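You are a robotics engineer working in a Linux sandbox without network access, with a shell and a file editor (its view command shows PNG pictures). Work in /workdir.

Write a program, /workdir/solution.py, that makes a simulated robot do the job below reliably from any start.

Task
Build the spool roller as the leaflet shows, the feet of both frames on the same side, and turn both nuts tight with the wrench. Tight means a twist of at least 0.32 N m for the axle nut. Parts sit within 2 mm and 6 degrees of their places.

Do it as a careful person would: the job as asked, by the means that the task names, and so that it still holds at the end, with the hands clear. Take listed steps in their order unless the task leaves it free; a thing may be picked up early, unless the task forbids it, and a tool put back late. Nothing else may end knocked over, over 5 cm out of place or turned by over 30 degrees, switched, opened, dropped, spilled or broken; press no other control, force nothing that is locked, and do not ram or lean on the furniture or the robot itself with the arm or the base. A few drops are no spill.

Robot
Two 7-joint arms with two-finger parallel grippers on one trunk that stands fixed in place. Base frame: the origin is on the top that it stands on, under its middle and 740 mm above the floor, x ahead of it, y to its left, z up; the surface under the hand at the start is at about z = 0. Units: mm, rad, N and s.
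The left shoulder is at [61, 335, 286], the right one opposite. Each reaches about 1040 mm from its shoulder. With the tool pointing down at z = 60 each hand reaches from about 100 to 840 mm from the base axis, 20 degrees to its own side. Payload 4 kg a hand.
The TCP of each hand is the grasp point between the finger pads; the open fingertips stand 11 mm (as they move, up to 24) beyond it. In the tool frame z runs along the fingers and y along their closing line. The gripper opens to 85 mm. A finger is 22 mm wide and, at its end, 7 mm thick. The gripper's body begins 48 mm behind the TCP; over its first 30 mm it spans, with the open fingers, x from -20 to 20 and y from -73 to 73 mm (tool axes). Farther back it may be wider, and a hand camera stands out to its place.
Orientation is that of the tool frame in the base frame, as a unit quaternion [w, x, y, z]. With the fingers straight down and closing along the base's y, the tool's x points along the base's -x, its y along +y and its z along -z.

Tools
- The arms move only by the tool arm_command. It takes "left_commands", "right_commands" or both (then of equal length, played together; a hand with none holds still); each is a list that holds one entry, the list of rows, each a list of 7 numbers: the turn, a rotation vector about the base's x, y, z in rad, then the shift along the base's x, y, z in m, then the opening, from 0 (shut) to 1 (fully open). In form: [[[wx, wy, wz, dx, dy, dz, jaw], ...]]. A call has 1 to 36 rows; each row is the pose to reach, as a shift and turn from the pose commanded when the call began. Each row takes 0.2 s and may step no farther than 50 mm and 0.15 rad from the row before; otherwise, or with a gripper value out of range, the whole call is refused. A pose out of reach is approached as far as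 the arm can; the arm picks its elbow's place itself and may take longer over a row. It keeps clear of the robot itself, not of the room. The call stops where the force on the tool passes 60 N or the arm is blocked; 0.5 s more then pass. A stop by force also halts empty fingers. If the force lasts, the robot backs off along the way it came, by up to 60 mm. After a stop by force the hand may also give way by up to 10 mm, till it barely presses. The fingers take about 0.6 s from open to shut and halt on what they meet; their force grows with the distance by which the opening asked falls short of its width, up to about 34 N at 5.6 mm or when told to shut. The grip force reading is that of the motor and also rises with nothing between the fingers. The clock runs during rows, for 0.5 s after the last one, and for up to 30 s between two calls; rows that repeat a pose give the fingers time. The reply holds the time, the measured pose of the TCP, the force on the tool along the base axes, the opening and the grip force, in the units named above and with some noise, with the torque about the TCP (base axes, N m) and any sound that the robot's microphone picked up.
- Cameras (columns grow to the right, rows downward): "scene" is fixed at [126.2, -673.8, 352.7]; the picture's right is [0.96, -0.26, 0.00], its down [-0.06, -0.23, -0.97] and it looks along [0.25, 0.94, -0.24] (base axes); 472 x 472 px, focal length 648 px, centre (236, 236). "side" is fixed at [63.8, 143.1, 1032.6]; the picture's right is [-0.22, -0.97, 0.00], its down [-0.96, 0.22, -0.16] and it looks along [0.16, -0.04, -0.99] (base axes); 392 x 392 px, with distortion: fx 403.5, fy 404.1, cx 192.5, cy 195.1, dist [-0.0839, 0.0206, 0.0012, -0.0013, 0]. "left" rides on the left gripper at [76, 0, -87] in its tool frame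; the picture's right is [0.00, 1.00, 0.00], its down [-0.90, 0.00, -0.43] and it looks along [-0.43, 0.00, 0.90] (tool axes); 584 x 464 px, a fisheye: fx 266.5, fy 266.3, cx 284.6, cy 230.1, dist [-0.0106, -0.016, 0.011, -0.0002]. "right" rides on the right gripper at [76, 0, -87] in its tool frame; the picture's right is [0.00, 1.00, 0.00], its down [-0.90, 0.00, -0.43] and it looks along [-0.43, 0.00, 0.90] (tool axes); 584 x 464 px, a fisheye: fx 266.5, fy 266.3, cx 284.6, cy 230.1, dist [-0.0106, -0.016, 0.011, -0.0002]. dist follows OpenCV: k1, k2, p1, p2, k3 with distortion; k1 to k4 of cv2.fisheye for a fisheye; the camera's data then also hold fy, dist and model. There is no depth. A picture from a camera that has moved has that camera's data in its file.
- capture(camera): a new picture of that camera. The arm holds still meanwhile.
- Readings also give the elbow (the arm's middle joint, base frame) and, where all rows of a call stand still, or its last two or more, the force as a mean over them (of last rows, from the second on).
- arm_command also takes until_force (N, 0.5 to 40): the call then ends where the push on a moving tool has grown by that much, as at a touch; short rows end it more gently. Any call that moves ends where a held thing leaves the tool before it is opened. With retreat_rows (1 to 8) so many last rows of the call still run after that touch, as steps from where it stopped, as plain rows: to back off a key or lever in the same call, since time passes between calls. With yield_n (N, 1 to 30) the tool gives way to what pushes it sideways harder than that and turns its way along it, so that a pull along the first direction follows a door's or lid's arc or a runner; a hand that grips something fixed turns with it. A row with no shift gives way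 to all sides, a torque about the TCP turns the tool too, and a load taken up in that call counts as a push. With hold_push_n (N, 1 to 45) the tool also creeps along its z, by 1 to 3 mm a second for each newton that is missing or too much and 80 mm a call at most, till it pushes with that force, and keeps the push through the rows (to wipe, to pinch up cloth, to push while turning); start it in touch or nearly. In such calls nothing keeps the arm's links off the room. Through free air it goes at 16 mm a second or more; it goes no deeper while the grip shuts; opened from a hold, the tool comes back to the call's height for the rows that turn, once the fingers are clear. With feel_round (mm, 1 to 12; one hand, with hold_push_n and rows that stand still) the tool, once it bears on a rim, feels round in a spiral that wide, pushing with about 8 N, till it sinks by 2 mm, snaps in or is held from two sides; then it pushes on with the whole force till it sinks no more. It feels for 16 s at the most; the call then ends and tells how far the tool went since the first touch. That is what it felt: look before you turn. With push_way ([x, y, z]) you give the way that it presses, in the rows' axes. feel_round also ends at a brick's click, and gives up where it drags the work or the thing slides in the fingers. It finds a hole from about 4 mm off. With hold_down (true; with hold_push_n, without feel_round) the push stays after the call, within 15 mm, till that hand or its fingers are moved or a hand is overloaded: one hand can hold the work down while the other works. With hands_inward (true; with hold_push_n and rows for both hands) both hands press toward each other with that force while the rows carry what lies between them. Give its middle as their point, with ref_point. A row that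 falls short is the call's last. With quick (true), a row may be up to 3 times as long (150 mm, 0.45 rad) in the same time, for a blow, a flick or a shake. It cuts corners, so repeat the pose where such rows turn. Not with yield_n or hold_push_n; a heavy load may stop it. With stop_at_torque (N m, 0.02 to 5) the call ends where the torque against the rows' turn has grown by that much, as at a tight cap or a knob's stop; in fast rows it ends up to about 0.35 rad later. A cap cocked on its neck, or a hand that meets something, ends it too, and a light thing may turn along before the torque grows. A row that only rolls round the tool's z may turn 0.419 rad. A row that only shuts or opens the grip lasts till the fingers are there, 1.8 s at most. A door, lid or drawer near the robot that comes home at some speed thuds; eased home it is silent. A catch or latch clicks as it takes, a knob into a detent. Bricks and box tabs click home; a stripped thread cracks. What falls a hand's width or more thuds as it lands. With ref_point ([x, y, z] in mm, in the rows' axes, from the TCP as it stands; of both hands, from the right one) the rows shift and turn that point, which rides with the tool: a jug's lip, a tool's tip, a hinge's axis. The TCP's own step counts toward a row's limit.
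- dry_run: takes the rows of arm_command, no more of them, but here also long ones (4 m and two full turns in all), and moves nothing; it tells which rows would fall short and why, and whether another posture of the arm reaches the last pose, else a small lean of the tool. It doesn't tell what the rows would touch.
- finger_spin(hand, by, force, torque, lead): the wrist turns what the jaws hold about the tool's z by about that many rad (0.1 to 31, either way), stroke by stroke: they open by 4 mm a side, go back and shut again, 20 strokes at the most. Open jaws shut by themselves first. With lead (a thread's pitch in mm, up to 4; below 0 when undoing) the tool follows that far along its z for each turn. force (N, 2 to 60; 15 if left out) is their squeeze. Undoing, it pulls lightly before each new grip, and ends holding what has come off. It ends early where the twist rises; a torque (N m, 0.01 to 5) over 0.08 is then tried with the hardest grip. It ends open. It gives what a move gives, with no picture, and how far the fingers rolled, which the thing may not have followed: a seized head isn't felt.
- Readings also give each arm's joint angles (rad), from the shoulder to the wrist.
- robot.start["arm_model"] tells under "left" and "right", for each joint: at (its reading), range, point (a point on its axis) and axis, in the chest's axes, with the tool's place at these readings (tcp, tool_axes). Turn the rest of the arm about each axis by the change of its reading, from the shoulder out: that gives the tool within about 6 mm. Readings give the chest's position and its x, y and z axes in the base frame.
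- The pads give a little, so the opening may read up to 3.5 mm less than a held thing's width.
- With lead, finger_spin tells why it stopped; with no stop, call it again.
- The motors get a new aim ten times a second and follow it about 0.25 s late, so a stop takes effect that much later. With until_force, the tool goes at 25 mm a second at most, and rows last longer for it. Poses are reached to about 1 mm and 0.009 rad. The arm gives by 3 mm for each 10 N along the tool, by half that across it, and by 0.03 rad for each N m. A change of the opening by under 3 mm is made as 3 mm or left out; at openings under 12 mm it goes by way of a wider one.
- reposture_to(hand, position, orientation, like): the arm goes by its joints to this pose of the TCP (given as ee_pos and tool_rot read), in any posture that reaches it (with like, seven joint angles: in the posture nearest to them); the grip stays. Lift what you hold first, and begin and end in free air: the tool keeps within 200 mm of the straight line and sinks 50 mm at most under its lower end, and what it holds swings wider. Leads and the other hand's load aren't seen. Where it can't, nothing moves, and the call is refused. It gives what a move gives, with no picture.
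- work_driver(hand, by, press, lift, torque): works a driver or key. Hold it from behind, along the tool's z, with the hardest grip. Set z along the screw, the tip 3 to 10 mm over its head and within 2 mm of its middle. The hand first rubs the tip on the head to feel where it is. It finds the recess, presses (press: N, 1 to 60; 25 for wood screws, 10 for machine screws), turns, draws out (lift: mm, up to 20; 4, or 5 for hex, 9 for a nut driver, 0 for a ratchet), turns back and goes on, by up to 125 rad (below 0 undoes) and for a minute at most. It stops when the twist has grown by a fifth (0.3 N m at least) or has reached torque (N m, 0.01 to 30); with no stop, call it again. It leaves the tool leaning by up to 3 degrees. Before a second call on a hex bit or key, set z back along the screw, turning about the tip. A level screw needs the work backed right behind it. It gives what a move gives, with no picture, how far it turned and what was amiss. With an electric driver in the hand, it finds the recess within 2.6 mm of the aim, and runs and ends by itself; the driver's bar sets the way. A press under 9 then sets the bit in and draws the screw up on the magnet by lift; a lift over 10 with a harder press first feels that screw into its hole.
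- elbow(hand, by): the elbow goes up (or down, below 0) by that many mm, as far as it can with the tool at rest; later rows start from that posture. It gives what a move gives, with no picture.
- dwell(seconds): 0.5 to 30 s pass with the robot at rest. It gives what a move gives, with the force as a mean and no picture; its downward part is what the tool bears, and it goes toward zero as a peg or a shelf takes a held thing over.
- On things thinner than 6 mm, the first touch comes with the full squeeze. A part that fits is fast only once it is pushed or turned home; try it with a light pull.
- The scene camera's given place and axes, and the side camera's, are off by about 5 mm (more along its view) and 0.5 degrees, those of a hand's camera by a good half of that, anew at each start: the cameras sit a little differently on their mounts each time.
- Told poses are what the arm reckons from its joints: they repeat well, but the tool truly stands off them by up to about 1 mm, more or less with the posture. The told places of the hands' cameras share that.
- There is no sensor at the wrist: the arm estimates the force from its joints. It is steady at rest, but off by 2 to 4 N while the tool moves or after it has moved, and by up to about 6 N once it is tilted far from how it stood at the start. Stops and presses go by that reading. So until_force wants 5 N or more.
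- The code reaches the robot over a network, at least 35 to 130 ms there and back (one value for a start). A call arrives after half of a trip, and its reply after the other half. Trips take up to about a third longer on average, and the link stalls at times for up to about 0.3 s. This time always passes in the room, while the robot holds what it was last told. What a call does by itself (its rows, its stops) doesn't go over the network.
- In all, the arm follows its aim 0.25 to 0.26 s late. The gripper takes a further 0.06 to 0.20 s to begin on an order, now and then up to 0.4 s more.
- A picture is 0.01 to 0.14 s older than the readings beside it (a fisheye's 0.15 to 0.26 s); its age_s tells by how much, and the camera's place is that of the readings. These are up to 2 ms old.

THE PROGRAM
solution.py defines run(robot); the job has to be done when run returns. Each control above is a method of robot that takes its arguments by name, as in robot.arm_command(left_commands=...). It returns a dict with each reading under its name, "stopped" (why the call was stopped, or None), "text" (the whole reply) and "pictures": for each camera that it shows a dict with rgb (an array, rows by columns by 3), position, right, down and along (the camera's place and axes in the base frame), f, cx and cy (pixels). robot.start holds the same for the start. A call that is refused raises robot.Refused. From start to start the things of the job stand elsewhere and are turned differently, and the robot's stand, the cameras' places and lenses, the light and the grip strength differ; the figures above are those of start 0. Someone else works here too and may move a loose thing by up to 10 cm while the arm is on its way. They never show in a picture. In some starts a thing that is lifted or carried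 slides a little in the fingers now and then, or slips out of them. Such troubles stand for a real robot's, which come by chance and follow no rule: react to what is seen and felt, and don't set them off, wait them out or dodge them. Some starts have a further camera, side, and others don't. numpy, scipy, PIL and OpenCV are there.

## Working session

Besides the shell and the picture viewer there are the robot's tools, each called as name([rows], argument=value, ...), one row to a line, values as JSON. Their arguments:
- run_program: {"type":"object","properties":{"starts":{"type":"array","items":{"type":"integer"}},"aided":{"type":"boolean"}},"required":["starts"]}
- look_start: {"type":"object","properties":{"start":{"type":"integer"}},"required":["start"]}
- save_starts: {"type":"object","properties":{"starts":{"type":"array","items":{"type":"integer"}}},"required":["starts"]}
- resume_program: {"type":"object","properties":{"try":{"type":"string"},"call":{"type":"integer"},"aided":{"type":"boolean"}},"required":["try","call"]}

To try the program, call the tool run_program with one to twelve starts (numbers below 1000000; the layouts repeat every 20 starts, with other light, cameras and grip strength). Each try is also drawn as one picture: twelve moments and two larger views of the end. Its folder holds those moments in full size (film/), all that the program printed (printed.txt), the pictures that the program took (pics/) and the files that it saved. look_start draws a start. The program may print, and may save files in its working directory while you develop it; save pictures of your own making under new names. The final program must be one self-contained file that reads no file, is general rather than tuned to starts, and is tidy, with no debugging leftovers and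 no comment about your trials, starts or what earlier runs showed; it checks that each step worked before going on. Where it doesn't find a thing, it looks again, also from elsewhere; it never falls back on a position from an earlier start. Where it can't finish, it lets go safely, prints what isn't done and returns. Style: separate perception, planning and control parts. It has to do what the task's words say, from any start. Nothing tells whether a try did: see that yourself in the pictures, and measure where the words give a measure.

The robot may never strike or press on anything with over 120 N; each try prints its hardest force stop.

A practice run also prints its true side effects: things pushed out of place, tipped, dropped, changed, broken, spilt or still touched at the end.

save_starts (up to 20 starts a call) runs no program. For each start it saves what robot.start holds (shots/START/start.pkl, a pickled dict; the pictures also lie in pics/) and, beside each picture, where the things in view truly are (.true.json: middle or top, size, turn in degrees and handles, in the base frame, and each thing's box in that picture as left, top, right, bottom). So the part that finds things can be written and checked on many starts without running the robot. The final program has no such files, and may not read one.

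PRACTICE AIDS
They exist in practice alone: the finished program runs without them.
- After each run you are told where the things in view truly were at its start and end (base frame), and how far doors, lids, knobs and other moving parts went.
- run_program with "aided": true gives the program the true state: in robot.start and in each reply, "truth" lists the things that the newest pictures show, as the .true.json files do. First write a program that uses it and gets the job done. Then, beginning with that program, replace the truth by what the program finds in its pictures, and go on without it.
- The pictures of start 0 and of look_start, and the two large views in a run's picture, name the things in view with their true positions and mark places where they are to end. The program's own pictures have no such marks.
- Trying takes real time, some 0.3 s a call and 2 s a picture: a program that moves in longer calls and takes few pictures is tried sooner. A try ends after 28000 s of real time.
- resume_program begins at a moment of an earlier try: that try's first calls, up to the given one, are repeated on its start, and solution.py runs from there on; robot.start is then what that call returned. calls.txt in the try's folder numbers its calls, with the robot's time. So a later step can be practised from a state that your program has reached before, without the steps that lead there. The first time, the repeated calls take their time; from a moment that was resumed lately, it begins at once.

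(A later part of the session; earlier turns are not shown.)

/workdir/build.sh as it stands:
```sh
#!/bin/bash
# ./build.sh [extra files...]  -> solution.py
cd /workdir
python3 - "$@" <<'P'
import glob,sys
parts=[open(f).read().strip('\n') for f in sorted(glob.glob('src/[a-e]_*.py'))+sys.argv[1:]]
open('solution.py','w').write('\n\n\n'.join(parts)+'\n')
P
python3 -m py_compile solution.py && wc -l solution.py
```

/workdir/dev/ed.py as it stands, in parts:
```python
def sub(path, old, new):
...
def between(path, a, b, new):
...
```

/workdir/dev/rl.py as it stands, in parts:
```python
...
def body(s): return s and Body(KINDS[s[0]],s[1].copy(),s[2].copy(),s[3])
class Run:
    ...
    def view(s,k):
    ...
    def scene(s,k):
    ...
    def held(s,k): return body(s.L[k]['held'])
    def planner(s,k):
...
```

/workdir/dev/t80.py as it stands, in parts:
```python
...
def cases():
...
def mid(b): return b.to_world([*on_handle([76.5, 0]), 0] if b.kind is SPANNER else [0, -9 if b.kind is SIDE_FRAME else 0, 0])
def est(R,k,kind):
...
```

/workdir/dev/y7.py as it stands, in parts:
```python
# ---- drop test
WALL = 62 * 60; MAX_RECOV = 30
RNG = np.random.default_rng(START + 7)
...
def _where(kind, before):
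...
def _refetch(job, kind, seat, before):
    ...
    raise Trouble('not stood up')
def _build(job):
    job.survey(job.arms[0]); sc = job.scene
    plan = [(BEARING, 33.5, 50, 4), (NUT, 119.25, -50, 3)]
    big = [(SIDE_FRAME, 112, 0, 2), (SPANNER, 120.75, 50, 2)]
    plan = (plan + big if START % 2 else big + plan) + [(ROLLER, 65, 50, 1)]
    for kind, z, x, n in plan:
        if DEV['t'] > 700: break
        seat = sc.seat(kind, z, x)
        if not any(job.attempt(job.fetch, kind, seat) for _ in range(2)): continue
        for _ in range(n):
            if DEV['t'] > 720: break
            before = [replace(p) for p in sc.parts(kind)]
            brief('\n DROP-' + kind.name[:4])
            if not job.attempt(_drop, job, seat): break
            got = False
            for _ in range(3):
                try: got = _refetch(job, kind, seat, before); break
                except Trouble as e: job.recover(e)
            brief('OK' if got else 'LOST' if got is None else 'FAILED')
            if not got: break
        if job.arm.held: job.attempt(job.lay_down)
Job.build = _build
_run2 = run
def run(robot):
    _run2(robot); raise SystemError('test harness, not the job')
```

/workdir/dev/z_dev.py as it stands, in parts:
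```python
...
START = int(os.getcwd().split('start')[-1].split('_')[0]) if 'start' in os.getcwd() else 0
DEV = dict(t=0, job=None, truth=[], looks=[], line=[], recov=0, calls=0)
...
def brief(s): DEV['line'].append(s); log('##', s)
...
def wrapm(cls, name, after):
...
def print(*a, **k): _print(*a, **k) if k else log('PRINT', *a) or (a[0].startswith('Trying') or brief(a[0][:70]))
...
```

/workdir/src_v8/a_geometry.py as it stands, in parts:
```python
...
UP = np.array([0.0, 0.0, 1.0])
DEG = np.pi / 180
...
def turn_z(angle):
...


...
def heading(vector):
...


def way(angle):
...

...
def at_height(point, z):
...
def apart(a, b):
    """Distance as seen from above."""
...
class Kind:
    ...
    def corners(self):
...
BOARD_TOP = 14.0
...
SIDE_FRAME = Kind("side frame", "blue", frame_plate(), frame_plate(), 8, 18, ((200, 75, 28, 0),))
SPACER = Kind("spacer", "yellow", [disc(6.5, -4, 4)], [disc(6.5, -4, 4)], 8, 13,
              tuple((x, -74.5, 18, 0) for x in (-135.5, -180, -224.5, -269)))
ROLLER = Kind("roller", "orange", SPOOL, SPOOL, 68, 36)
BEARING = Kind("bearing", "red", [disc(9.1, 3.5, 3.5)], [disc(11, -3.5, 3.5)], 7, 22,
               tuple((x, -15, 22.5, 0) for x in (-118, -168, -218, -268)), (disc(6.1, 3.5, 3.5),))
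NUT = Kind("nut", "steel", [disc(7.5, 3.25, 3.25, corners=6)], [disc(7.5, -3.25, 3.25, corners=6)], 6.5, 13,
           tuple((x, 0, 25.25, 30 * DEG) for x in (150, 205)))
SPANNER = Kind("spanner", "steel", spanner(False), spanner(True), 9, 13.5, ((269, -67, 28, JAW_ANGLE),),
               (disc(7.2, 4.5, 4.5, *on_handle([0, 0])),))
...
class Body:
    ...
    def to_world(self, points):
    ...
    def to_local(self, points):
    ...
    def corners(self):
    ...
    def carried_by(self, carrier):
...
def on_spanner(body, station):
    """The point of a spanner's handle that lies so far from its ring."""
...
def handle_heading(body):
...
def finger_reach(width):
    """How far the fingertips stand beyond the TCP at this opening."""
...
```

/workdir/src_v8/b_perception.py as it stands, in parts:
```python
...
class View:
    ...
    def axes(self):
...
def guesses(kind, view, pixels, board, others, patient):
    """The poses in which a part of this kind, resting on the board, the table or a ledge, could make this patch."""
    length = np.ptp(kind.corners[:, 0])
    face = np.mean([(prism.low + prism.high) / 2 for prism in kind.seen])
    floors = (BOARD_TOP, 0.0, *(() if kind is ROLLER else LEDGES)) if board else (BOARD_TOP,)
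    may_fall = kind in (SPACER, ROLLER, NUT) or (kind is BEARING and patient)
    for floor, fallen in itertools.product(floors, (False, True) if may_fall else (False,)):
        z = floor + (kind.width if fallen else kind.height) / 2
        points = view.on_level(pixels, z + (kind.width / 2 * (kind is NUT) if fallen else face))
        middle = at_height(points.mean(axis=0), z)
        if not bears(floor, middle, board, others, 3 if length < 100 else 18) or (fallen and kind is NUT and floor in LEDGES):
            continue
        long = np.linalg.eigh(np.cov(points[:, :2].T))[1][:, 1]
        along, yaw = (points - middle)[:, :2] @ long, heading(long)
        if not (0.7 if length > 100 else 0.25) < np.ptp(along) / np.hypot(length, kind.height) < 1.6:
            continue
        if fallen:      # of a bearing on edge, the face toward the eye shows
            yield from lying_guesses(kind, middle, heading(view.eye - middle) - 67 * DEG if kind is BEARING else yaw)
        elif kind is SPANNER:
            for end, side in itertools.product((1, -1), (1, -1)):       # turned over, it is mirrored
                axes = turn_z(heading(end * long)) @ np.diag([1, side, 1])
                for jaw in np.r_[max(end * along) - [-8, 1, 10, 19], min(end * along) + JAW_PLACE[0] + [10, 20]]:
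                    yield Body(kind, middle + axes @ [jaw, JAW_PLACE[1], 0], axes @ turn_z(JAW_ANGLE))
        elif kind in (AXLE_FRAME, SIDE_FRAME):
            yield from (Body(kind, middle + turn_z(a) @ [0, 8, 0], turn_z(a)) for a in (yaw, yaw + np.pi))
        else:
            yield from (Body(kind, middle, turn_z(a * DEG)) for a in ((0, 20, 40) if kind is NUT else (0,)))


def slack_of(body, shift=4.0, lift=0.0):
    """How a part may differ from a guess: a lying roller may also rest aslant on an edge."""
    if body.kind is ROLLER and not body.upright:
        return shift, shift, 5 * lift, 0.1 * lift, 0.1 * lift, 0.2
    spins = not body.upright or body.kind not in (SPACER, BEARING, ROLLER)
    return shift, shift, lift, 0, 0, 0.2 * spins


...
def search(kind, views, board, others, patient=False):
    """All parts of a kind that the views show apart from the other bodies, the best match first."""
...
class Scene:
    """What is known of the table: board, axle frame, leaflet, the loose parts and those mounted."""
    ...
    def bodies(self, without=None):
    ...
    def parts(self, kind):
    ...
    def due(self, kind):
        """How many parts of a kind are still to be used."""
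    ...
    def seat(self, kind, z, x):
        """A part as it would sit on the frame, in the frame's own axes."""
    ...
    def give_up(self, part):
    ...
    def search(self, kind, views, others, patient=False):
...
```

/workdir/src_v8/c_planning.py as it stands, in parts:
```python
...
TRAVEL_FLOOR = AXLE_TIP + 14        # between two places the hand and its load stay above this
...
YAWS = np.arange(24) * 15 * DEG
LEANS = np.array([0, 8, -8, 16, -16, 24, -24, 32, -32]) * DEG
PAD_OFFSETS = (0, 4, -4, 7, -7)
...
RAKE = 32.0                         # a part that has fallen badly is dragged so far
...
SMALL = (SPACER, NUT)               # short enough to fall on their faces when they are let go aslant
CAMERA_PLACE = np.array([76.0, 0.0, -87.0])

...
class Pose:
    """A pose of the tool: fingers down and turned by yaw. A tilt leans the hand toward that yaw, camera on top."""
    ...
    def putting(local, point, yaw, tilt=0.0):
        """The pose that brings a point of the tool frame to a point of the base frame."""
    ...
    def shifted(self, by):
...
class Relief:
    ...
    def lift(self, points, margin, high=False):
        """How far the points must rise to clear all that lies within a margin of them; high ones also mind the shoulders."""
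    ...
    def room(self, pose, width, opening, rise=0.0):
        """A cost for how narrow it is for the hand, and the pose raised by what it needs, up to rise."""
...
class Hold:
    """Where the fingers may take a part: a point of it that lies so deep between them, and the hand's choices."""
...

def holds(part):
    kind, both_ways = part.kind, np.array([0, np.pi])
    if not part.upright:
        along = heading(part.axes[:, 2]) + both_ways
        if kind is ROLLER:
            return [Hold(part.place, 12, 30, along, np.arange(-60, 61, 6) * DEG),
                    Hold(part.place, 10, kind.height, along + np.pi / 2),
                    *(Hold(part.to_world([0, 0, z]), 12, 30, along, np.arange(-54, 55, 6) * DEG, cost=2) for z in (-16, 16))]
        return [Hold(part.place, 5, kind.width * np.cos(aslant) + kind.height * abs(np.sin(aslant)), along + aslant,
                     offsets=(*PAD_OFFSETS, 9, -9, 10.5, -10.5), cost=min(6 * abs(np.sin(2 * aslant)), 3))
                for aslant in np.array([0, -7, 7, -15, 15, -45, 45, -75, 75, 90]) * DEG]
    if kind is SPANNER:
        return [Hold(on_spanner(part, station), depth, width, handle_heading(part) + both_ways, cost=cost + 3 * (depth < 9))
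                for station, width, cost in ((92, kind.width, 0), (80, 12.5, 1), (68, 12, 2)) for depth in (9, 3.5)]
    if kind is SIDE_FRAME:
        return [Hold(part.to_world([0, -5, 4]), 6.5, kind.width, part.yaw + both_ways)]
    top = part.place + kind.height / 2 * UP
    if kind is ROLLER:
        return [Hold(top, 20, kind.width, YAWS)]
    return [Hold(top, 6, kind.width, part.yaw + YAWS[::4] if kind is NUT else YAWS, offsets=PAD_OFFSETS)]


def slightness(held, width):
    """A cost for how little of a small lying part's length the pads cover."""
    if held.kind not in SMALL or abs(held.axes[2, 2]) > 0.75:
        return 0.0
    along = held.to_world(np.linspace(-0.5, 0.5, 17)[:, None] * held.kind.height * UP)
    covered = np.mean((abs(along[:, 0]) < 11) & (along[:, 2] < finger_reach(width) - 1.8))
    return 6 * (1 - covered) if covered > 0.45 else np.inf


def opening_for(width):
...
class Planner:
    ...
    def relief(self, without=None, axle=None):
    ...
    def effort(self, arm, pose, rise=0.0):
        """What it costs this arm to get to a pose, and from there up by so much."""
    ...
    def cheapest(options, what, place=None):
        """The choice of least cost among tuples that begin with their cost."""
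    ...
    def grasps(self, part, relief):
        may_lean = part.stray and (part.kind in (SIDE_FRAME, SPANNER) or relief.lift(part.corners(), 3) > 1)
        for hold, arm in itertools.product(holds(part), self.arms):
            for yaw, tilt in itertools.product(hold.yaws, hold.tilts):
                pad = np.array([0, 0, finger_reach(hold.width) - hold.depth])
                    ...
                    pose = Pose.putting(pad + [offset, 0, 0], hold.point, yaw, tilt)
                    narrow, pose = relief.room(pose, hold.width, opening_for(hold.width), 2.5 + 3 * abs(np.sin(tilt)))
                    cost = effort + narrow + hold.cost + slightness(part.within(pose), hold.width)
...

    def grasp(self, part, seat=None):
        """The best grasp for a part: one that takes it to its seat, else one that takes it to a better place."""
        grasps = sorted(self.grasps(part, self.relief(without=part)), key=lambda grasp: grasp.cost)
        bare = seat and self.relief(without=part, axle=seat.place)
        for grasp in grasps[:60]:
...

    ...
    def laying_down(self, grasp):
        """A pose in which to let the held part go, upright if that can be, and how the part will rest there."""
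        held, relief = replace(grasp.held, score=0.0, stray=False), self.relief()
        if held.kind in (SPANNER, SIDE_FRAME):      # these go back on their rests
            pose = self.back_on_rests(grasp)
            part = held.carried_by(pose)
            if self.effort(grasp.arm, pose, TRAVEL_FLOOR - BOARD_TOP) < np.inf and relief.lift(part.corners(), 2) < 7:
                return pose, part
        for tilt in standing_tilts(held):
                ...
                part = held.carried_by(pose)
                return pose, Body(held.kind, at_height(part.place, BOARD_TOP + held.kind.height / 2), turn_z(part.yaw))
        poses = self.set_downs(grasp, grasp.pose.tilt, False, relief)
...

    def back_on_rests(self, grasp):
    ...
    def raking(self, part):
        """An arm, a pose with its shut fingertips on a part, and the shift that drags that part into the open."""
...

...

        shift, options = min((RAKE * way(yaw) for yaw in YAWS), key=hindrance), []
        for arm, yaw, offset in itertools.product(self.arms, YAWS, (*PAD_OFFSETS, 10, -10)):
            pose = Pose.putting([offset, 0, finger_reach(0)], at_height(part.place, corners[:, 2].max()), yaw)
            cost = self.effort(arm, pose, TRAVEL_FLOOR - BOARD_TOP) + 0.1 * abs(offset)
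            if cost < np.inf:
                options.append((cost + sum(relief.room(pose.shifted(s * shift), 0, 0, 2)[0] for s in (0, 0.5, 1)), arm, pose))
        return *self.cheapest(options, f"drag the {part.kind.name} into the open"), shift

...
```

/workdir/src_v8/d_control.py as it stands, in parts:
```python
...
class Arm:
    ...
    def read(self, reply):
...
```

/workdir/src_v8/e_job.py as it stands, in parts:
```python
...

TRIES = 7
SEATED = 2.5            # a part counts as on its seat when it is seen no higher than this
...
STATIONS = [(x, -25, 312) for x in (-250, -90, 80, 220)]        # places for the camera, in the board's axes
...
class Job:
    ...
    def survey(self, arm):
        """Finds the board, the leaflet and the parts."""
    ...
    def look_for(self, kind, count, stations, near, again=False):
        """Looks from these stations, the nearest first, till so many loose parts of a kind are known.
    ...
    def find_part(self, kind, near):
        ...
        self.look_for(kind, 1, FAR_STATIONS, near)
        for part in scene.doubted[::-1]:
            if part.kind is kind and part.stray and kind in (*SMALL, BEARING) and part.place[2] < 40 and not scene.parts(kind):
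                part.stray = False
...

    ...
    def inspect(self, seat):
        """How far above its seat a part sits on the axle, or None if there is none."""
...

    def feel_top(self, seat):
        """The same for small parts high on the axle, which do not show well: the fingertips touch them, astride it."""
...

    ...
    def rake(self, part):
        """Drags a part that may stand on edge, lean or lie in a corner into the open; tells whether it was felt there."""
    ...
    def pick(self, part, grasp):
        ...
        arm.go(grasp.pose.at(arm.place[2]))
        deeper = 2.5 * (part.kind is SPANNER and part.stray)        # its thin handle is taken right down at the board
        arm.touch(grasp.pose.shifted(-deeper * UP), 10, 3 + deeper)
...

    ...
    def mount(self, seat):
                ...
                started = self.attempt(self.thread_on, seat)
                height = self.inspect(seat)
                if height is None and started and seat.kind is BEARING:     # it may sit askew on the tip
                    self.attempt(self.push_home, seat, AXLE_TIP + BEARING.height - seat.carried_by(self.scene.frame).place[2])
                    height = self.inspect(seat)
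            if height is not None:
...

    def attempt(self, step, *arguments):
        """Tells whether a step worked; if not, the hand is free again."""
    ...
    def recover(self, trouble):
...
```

View /tmp/a.png

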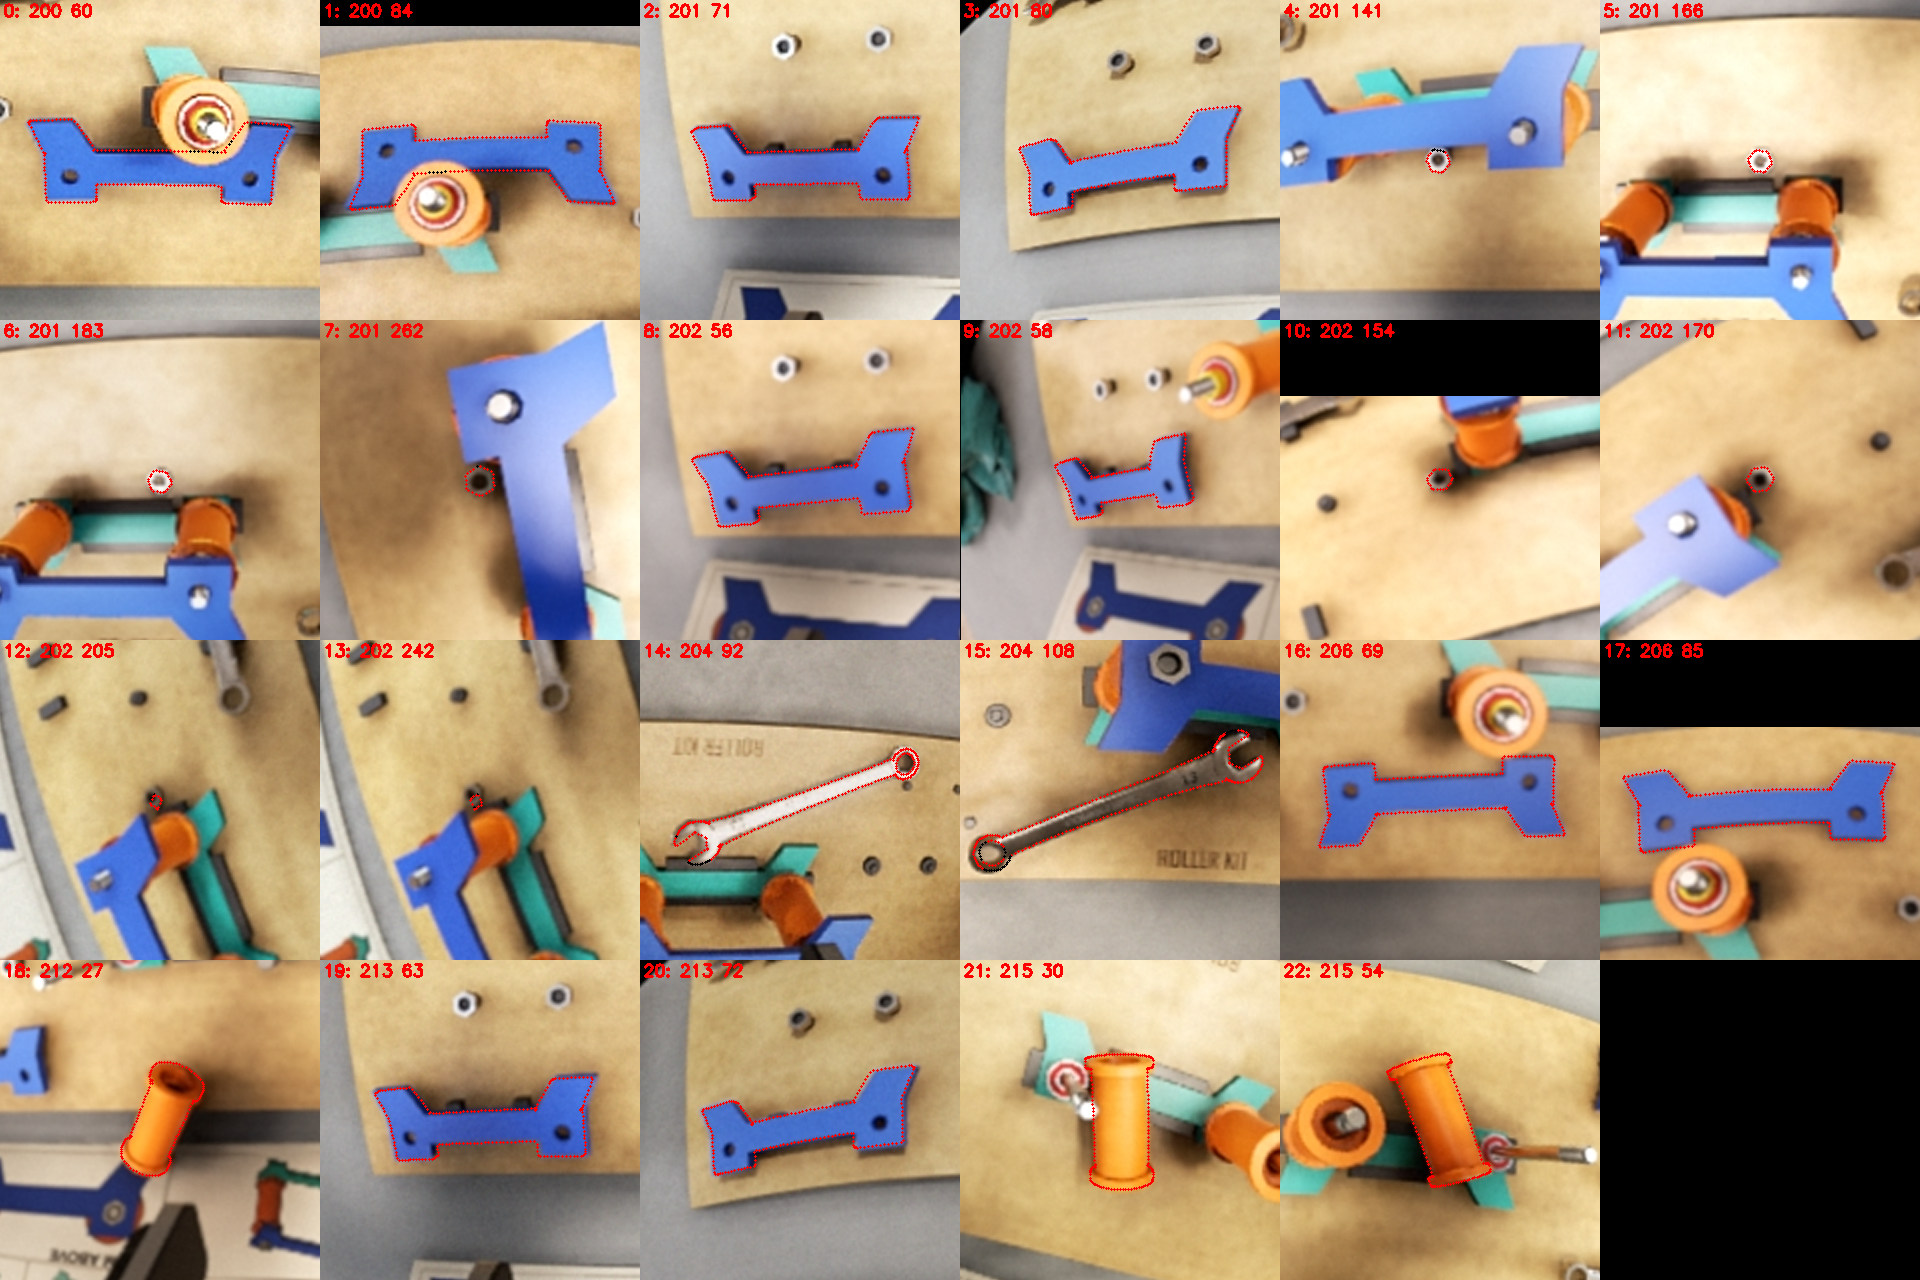

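```bash
cd /workdir/dev; cat > e4.py <<'E'
from ed import *
# side frame: its height is read from its size
sub('b','''            yield from (Body(kind, middle + turn_z(a) @ [0, 8, 0], turn_z(a)) for a in (yaw, yaw + np.pi))''',
'''            for axes in (turn_z(yaw), turn_z(yaw + np.pi)):
                yield Body(kind, middle + axes @ [0, 8, 0], axes, stray=kind is SIDE_FRAME)''')
sub('b','''    """How a part may differ from a guess: a lying roller may also rest aslant on an edge."""
''','''    """How a part may differ from a guess: a lying roller may rest aslant on an edge, and a fallen frame on anything."""
''')
sub('b','''    return shift, shift, lift, 0, 0, 0.2 * spins''','''    return shift, shift, 6 if body.kind is SIDE_FRAME and body.stray else lift, 0, 0, 0.2 * spins''')
between('c','''def holds(part):''','''def slightness''','''def holds(part):
    """The holds of a part. A stray one has spare ones, by which to get it out of a narrow place."""
    kind, both_ways = part.kind, np.array([0, np.pi])
    if not part.upright:
        along = heading(part.axes[:, 2]) + both_ways
        if kind is ROLLER:
            ends = [(16, 30, 2)] + [(31, kind.width, 5)] * part.stray
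            return [Hold(part.place, 12, 30, along, np.arange(-60, 61, 6) * DEG),
                    Hold(part.place, 10, kind.height, along + np.pi / 2),
                    *(Hold(part.to_world([0, 0, side * z]), 12, width, along, np.arange(-54, 55, 6) * DEG, cost=cost)
                      for z, width, cost in ends for side in (-1, 1))]
        return [Hold(part.place, 5, kind.width * np.cos(aslant) + kind.height * abs(np.sin(aslant)), along + aslant,
                     offsets=(*PAD_OFFSETS, 9, -9, 10.5, -10.5), cost=min(6 * abs(np.sin(2 * aslant)), 3))
                for aslant in np.array([0, -7, 7, -15, 15, -45, 45, -75, 75, 90]) * DEG]
    if kind is SPANNER:
        stations = [(92, kind.width, 0), (80, 12.5, 1), (68, 12, 2)] + [(118, 16, 4), (45, 11, 4), (26, 11, 6)] * part.stray
        return [Hold(on_spanner(part, station), depth, width, handle_heading(part) + both_ways, cost=cost + 3 * (depth < 9))
                for station, width, cost in stations for depth in (9, 3.5)]
    if kind is SIDE_FRAME:
        spares = [(21, -5, kind.width, 0, 2), (60, -9, 46, 0, 3), (50, 17.5, 28, np.pi / 2, 4)] * part.stray
        return [Hold(part.to_world([0, -5, 4]), 6.5, kind.width, part.yaw + both_ways),
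                *(Hold(part.to_world([side * x, y, 4]), 6.5, width, part.yaw + across + both_ways, cost=cost)
                  for x, y, width, across, cost in spares for side in (-1, 1))]
    top = part.place + kind.height / 2 * UP
    if kind is ROLLER:
        return [Hold(top, 20, kind.width, YAWS)]
    return [Hold(top, 6, kind.width, part.yaw + YAWS[::4] if kind is NUT else YAWS, offsets=PAD_OFFSETS)]


''')
sub('c','''                    narrow, pose = relief.room(pose, hold.width, opening_for(hold.width), 2.5 + 3 * abs(np.sin(tilt)))''',
'''                    rise = 2.5 + 3 * abs(np.sin(tilt)) + 5 * (may_lean and part.kind is ROLLER)
                    narrow, pose = relief.room(pose, hold.width, opening_for(hold.width), rise)''')
sub('c','''            if self.effort(grasp.arm, pose, TRAVEL_FLOOR - BOARD_TOP) < np.inf and relief.lift(part.corners(), 2) < 7:
''','''            narrow = grasp.held.stray and np.isinf(relief.room(pose, grasp.width, opening_for(grasp.width), 8)[0])
            if self.effort(grasp.arm, pose, TRAVEL_FLOOR - BOARD_TOP) < np.inf and relief.lift(part.corners(), 2) < 7 and not narrow:
''')
between('c','''        for arm, yaw, offset in itertools.product(self.arms, YAWS, (*PAD_OFFSETS, 10, -10)):''','''        return *self.cheapest(options, f"drag''','''        for point, arm, yaw, tilt, offset in itertools.product(handles, self.arms, YAWS, LEANS, (0, 8, -8, 13, -13)):
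            pose = Pose.putting([offset, 0, finger_reach(0)], point, yaw, tilt)
            cost = self.effort(arm, pose, TRAVEL_FLOOR - BOARD_TOP) + 0.2 * abs(offset) + 4 * abs(tilt)
            for share in (0, 0.5, 1):
                cost += relief.room(pose.shifted(share * shift), 0, 0, 1)[0] if cost < np.inf else 0
            options.append((cost, arm, pose))
''')
sub('c','''        shift, options = min((RAKE * way(yaw) for yaw in YAWS), key=hindrance), []
''','''        shift, options = min((RAKE * way(yaw) for yaw in YAWS), key=hindrance), []
        top = corners[:, 2].max() - 3 * (part.kind is ROLLER)
        handles = [at_height(part.to_world([0, 0, z]), top) for z in ((-22, 0, 22) if part.kind is ROLLER else (0,))]
''')
sub('e','''kind in (*SMALL, BEARING) and part.place[2] < 40''','''kind not in (SIDE_FRAME, SPANNER) and part.place[2] < 40''')
sub('e','''        for part in scene.doubted[::-1]:''','''        for part in sorted(scene.doubted, key=lambda part: -part.score):''')
sub('e','''                height = self.inspect(seat)
                if height is None and started''','''                height = self.inspect(seat)
                if height is not None and not started and self.lies_beside(seat, height):
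                    height = None
                if height is None and started''')
sub('e','''    def feel_top(self, seat):''','''    def lies_beside(self, seat, height):
        """Whether a part that fell lies next to its axle, where the fingertips would feel it as well."""
        if seat.kind is not SPACER:
            return seat.kind is NUT and height < 3      # it does not go down its thread by itself
        place = seat.carried_by(self.scene.frame).place
        self.look_for(SPACER, self.scene.due(SPACER), STATIONS, place)
        return any(np.linalg.norm(part.place - place) < 25 for part in self.scene.parts(SPACER))

    def feel_top(self, seat):''')
E
python3 e4.py; rm e4.py; cat > t81.py <<'E'
from t80 import *
import time
for i,(st,R,k,kind) in enumerate(cases()):
    if i%2!=int(sys.argv[1]): continue
    _f=Scene.find_parts
    sc=R.scene(k); v=R.view(k); had=sc.parts(kind)
    if 'take' in R.L[k]['why'].split('<')[0] and had: sc,v,p=est(R,k,kind)
    else:
        f=sc.search(kind,[v],sc.bodies()) or sc.search(kind,[v],sc.bodies(),True); p=f[0]; sc.loose.append(p)
    pl=R.planner(k); pl.scene=sc; t0=time.time(); out=''
    try:
        g=pl.grasp(p); out='grasp %s y%.0f t%.0f w%.0f held%s cost%.1f'%(g.arm.side,g.pose.yaw/DEG,g.pose.tilt/DEG,g.width,g.held.place.round(),g.cost)
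        sc.loose.remove(p); pose,q=pl.laying_down(g); out+=' -> %s'%(sc.board.to_local(q.place)+[0,0,7]).round()
    except NoRoom as e:
        out+=' '+str(e)
        if p in sc.loose: sc.loose.remove(p)
        try: a,pose,sh=pl.raking(p); out+=' | rake %s y%.0f t%.0f %s'%(a.side,pose.yaw/DEG,pose.tilt/DEG,(sh@sc.board.axes).round())
        except NoRoom: out+=' | no rake'
    print(i,st,k,kind.name,(sc.board.to_local(mid(p))+[0,0,7]).round(),'%.2f'%p.score,out,'%.1fs'%(time.time()-t0),flush=True)
E
python3 t81.py 0 > /tmp/o1.txt 2>&1 & python3 t81.py 1 > /tmp/o2.txt 2>&1; wait; sort -n /tmp/o1.txt /tmp/o2.txt
```

```text
0 200 60 side frame [62. 30. 24.] 0.85 grasp right y90 t0 w46 held[-60.  -9.  19.] cost3.5 -> [200.  75.  28.] 0.9s
1 200 84 side frame [62. 30. 24.] 0.84 grasp left y90 t0 w46 held[-60.  -9.  19.] cost3.1 -> [200.  75.  28.] 0.8s
2 201 71 side frame [202.  66.  31.] 0.92 grasp right y-90 t0 w18 held[ 0.  5. 22.] cost0.5 -> [200.  75.  28.] 0.7s
3 201 80 side frame [201.  66.  31.] 0.84 grasp right y-90 t0 w18 held[ 0.  5. 22.] cost0.5 -> [200.  75.  28.] 0.7s
4 201 141 nut [23. 26. 17.] 0.85  found no way to take the nut | rake left y0 t24 [-0. 32.  0.] 1.9s
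5 201 166 nut [22. 25. 17.] 0.98  found no way to take the nut | rake left y180 t-16 [ 0. 32.  0.] 1.8s
6 201 183 nut [22. 25. 17.] 0.94  found no way to take the nut | rake left y180 t-16 [ 0. 32.  0.] 1.9s
7 201 262 nut [23. 25. 17.] 0.86  found no way to take the nut | rake left y180 t-16 [ 0. 32.  0.] 1.7s
8 202 56 side frame [202.  67.  28.] 0.90 grasp right y-86 t0 w18 held[ 0.  5. 22.] cost0.5 -> [200.  75.  28.] 0.6s
9 202 58 side frame [204.  68.  26.] 0.86 grasp right y-86 t0 w18 held[-0.  5. 23.] cost1.0 -> [200.  75.  28.] 0.6s
10 202 154 nut [83. 13. 17.] 0.89  found no way to take the nut | rake right y120 t-16 [-0. 32.  0.] 1.8s
11 202 170 nut [83. 12. 17.] 0.97  found no way to take the nut | rake right y120 t-16 [-0. 32.  0.] 1.7s
12 202 205 nut [79.  6. 21.] 0.66  found no way to take the nut | rake left y105 t-8 [-0. 32.  0.] 2.2s
13 202 242 nut [78.  7. 21.] 0.63  found no way to take the nut | rake left y120 t-16 [-0. 32.  0.] 2.1s
14 204 92 spanner [-57. -63.  19.] 0.77 grasp right y112 t16 w11 held[100.  -2.  53.] cost15.0 -> [-140.   50.   18.] 1.3s
15 204 108 spanner [-52. -63.  18.] 0.57 grasp right y-68 t0 w11 held[-124.    2.   21.] cost26.3 -> [-140.   50.   18.] 1.4s
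16 206 69 side frame [72. 59. 20.] 0.94 grasp left y93 t0 w18 held[-21.   5.  22.] cost2.1 -> [200.  75.  28.] 0.4s
17 206 85 side frame [72. 59. 20.] 0.94 grasp left y93 t0 w18 held[-21.   5.  22.] cost2.1 -> [200.  75.  28.] 0.6s
18 212 27 roller [ 54. 114.  19.] 0.84  found no way to take the roller | rake right y225 t0 [ -8. -31.   0.] 5.2s
19 213 63 side frame [203.  69.  30.] 0.93 grasp right y-90 t0 w18 held[ 0.  5. 22.] cost0.9 -> [200.  75.  28.] 0.6s
20 213 72 side frame [203.  69.  30.] 0.86 grasp right y-90 t0 w18 held[ 0.  5. 22.] cost0.8 -> [200.  75.  28.] 0.4s
21 215 30 roller [15. 13. 31.] 0.84 grasp right y110 t36 w36 held[25. -0. 29.] cost19.7 -> [-190.   51.   34.] 1.2s
22 215 54 roller [17. 15. 31.] 0.84  found no way to take the roller | rake right y195 t0 [ -8. -31.   0.] 4.0s
```

```bash
cd /workdir/dev; cat > e5.py <<'E'
from ed import *
sub('c','''CAMERA_PLACE =''','''LONG = (SIDE_FRAME, SPANNER)        # these lie on rests
CAMERA_PLACE =''')
sub('c','''(part.kind in (SIDE_FRAME, SPANNER) or relief''','''(part.kind in LONG or relief''')
sub('c','''        if held.kind in (SPANNER, SIDE_FRAME):      # these go back on their rests
''','''        if held.kind in LONG:
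''')
sub('c','''                return pose, Body(held.kind, at_height(part.place, BOARD_TOP + held.kind.height / 2), turn_z(part.yaw))''',
'''                place = at_height(part.place, BOARD_TOP + held.kind.height / 2)
                if held.kind is SPANNER:        # it has yet to get back on its rests
                    return pose, replace(part, place=place, stray=True)
                return pose, Body(held.kind, place, turn_z(part.yaw))''')
sub('c','''        bare = seat and self.relief''','''        if part.stray and part.kind is SPANNER:
            grasps.sort(key=lambda grasp: np.isinf(self.effort(grasp.arm, self.back_on_rests(grasp), TRAVEL_FLOOR - BOARD_TOP)))
        bare = seat and self.relief''')
sub('e','''kind not in (SIDE_FRAME, SPANNER) and part.place[2] < 40''','''kind not in LONG and part.place[2] < 40''')
sub('e','''(part.kind is SPANNER and part.stray)        # its thin handle is taken right down at the board''','''(part.stray and part.kind in LONG)       # right down to what it lies on, which is not well known''')
sub('e','TRIES = 7','TRIES = 10')
E
python3 e5.py; rm e5.py; cd ..; grep -B7 -A3 "fell short" runs/022_start201/log.txt | cut -c1-330 | head -24
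python3 - <<'E'
s=open('/workdir/dev/y7.py').read()
a=s.index('def _build'); b=s.index('Job.build = _build')
s=s[:a]+'''_holds = holds
def holds(part):
    h = _holds(part)
    if DEV.get('spare') and part.stray:
        if part.kind is SIDE_FRAME: return h[1:][2 * (START % 3):][:2]
        if part.kind is SPANNER: return h[6:][2 * (START % 3):][:2]
    return h
wrapm(Job, 'pick', lambda s, r, *a: DEV.update(spare=False))
def _build(job):
    job.survey(job.arms[0]); sc = job.scene
    small = [(NUT, 119.25, -50), [(BEARING, 33.5, 50), (SPACER, 26, 50), (ROLLER, 65, 50)][START // 3 % 3]]
    for kind, z, x in small + [(SIDE_FRAME, 112, 0), (SPANNER, 120.75, 50)]:
        seat = sc.seat(kind, z, x)
        if not any(job.attempt(job.fetch, kind, seat) for _ in range(2)): continue
        before = [replace(p) for p in sc.parts(kind)]
        brief('\\n DROP-' + kind.name[:4])
        if not job.attempt(_drop, job, seat): continue
        if kind not in LONG:
            job.look_for(kind, sc.due(kind), STATIONS, job.arm.place)
            new = [p for p in sc.parts(kind) if all(apart(p.place, b.place) > 4 for b in before)]
            if new:
                brief('@%s' % _where(kind, before)); sc.give_up(new[0])
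                try: brief('RAKE%d' % job.rake(new[0]))
                except Trouble as e: brief(str(e))
        DEV['spare'] = kind in LONG; got = False
        for _ in range(3):
            try: got = _refetch(job, kind, seat, before); break
            except Trouble as e: DEV['spare'] = False; job.recover(e)
        brief('OK' if got else 'LOST' if got is None else 'FAILED')
        if job.arm.held: job.attempt(job.lay_down)
'''+s[b:]
s=s.replace('WALL = 62 * 60','WALL = 20 * 60').replace("_run2(robot); raise SystemError('test harness, not the job')","_run2(robot); sys.tracebacklimit = 0; raise SystemError('harness')")
open('/workdir/dev/y9.py','w').write(s)
E
./build.sh dev/z_dev.py dev/y9.py
```

```text
2080.3 ## RAKE0
2082.5 r travel<look_from<look_for<find_part [ 309.7 -317.4  243. ] y-180.0 t0.1 r186 d [0.4 0.7 0. ] F [0.8 1.  0.9] T [0.02 0.09 0.1 ] w 85.1 q -1.1 -0.1 -1.1   W3446
2083.6 r look_from<look_for<find_part<take [ 309.6 -317.5  242.9] y-180.0 t0.1 r186 d [ 0.3  0.6 -0.1] F [0.6 1.2 1. ] T [0.01 0.06 0.09] w 85.1 q -1.1 -0.1 -1.1   W3447
2083.6 look 236
2088.2 r rest<use<take<fetch [ 327.4 -524.3  519. ] y-215.2 t0.0 r173 d [-0.3 -0.4 -1. ] F [-0.1  3.2  0.8] T [-0.36  0.09  0.14] w 85.1 q -1.3 0.2 -0.8   W3453
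2088.2 rested right [-1.28  0.16 -0.84  1.04  0.13  1.98 -0.12] swivel -0.66
2094.3 l travel<take<fetch<attempt [ 437.2 -181.9  345.1] y-252.8 t0.1 r163 d [116.2 121.8 111.8] F [0.9 0.1 0.7] T [0.   0.1  0.13] w 22.7 q 0.9 1.0 -0.7  ['left hand out of reach, approached as far as the arm can: row 26 (row 26: joint 4, 6 at its end (1 is at the shoulder); short by 40.0 mm and 0.07 rad)'] W3458
2094.3 ## [the left arm fell short of its pose]
2094.3 PRINT Trying again: the left arm fell short of its pose.
2095.5 l nudge<grip<release<free_hand [ 437.4 -181.7  345.1] y-252.8 t0.1 r163 d [0.2 0.2 0. ] F [0.9 0.1 0.7] T [0.01 0.11 0.14] w 33.6 q 0.9 1.0 -0.7   W3459
2096.5 l go<rise<clear_axle<free_hand [ 437.4 -181.7  345.1] y-252.8 t0.1 r163 d [0.2 0.2 0. ] F [0.9 0.1 0.7] T [0.01 0.12 0.14] w 33.6 q 0.9 1.0 -0.7   W3460
2100.2 l travel<take<fetch<attempt [ 321.4 -303.   120.9] y-269.8 t-0.2 r171 d [0.4 0.7 0.5] F [-0.1  1.6  0.2] T [-0.4  -0.1   0.07] w 22.7 q 1.0 1.2 -0.8   W3464
2461 solution.py
```

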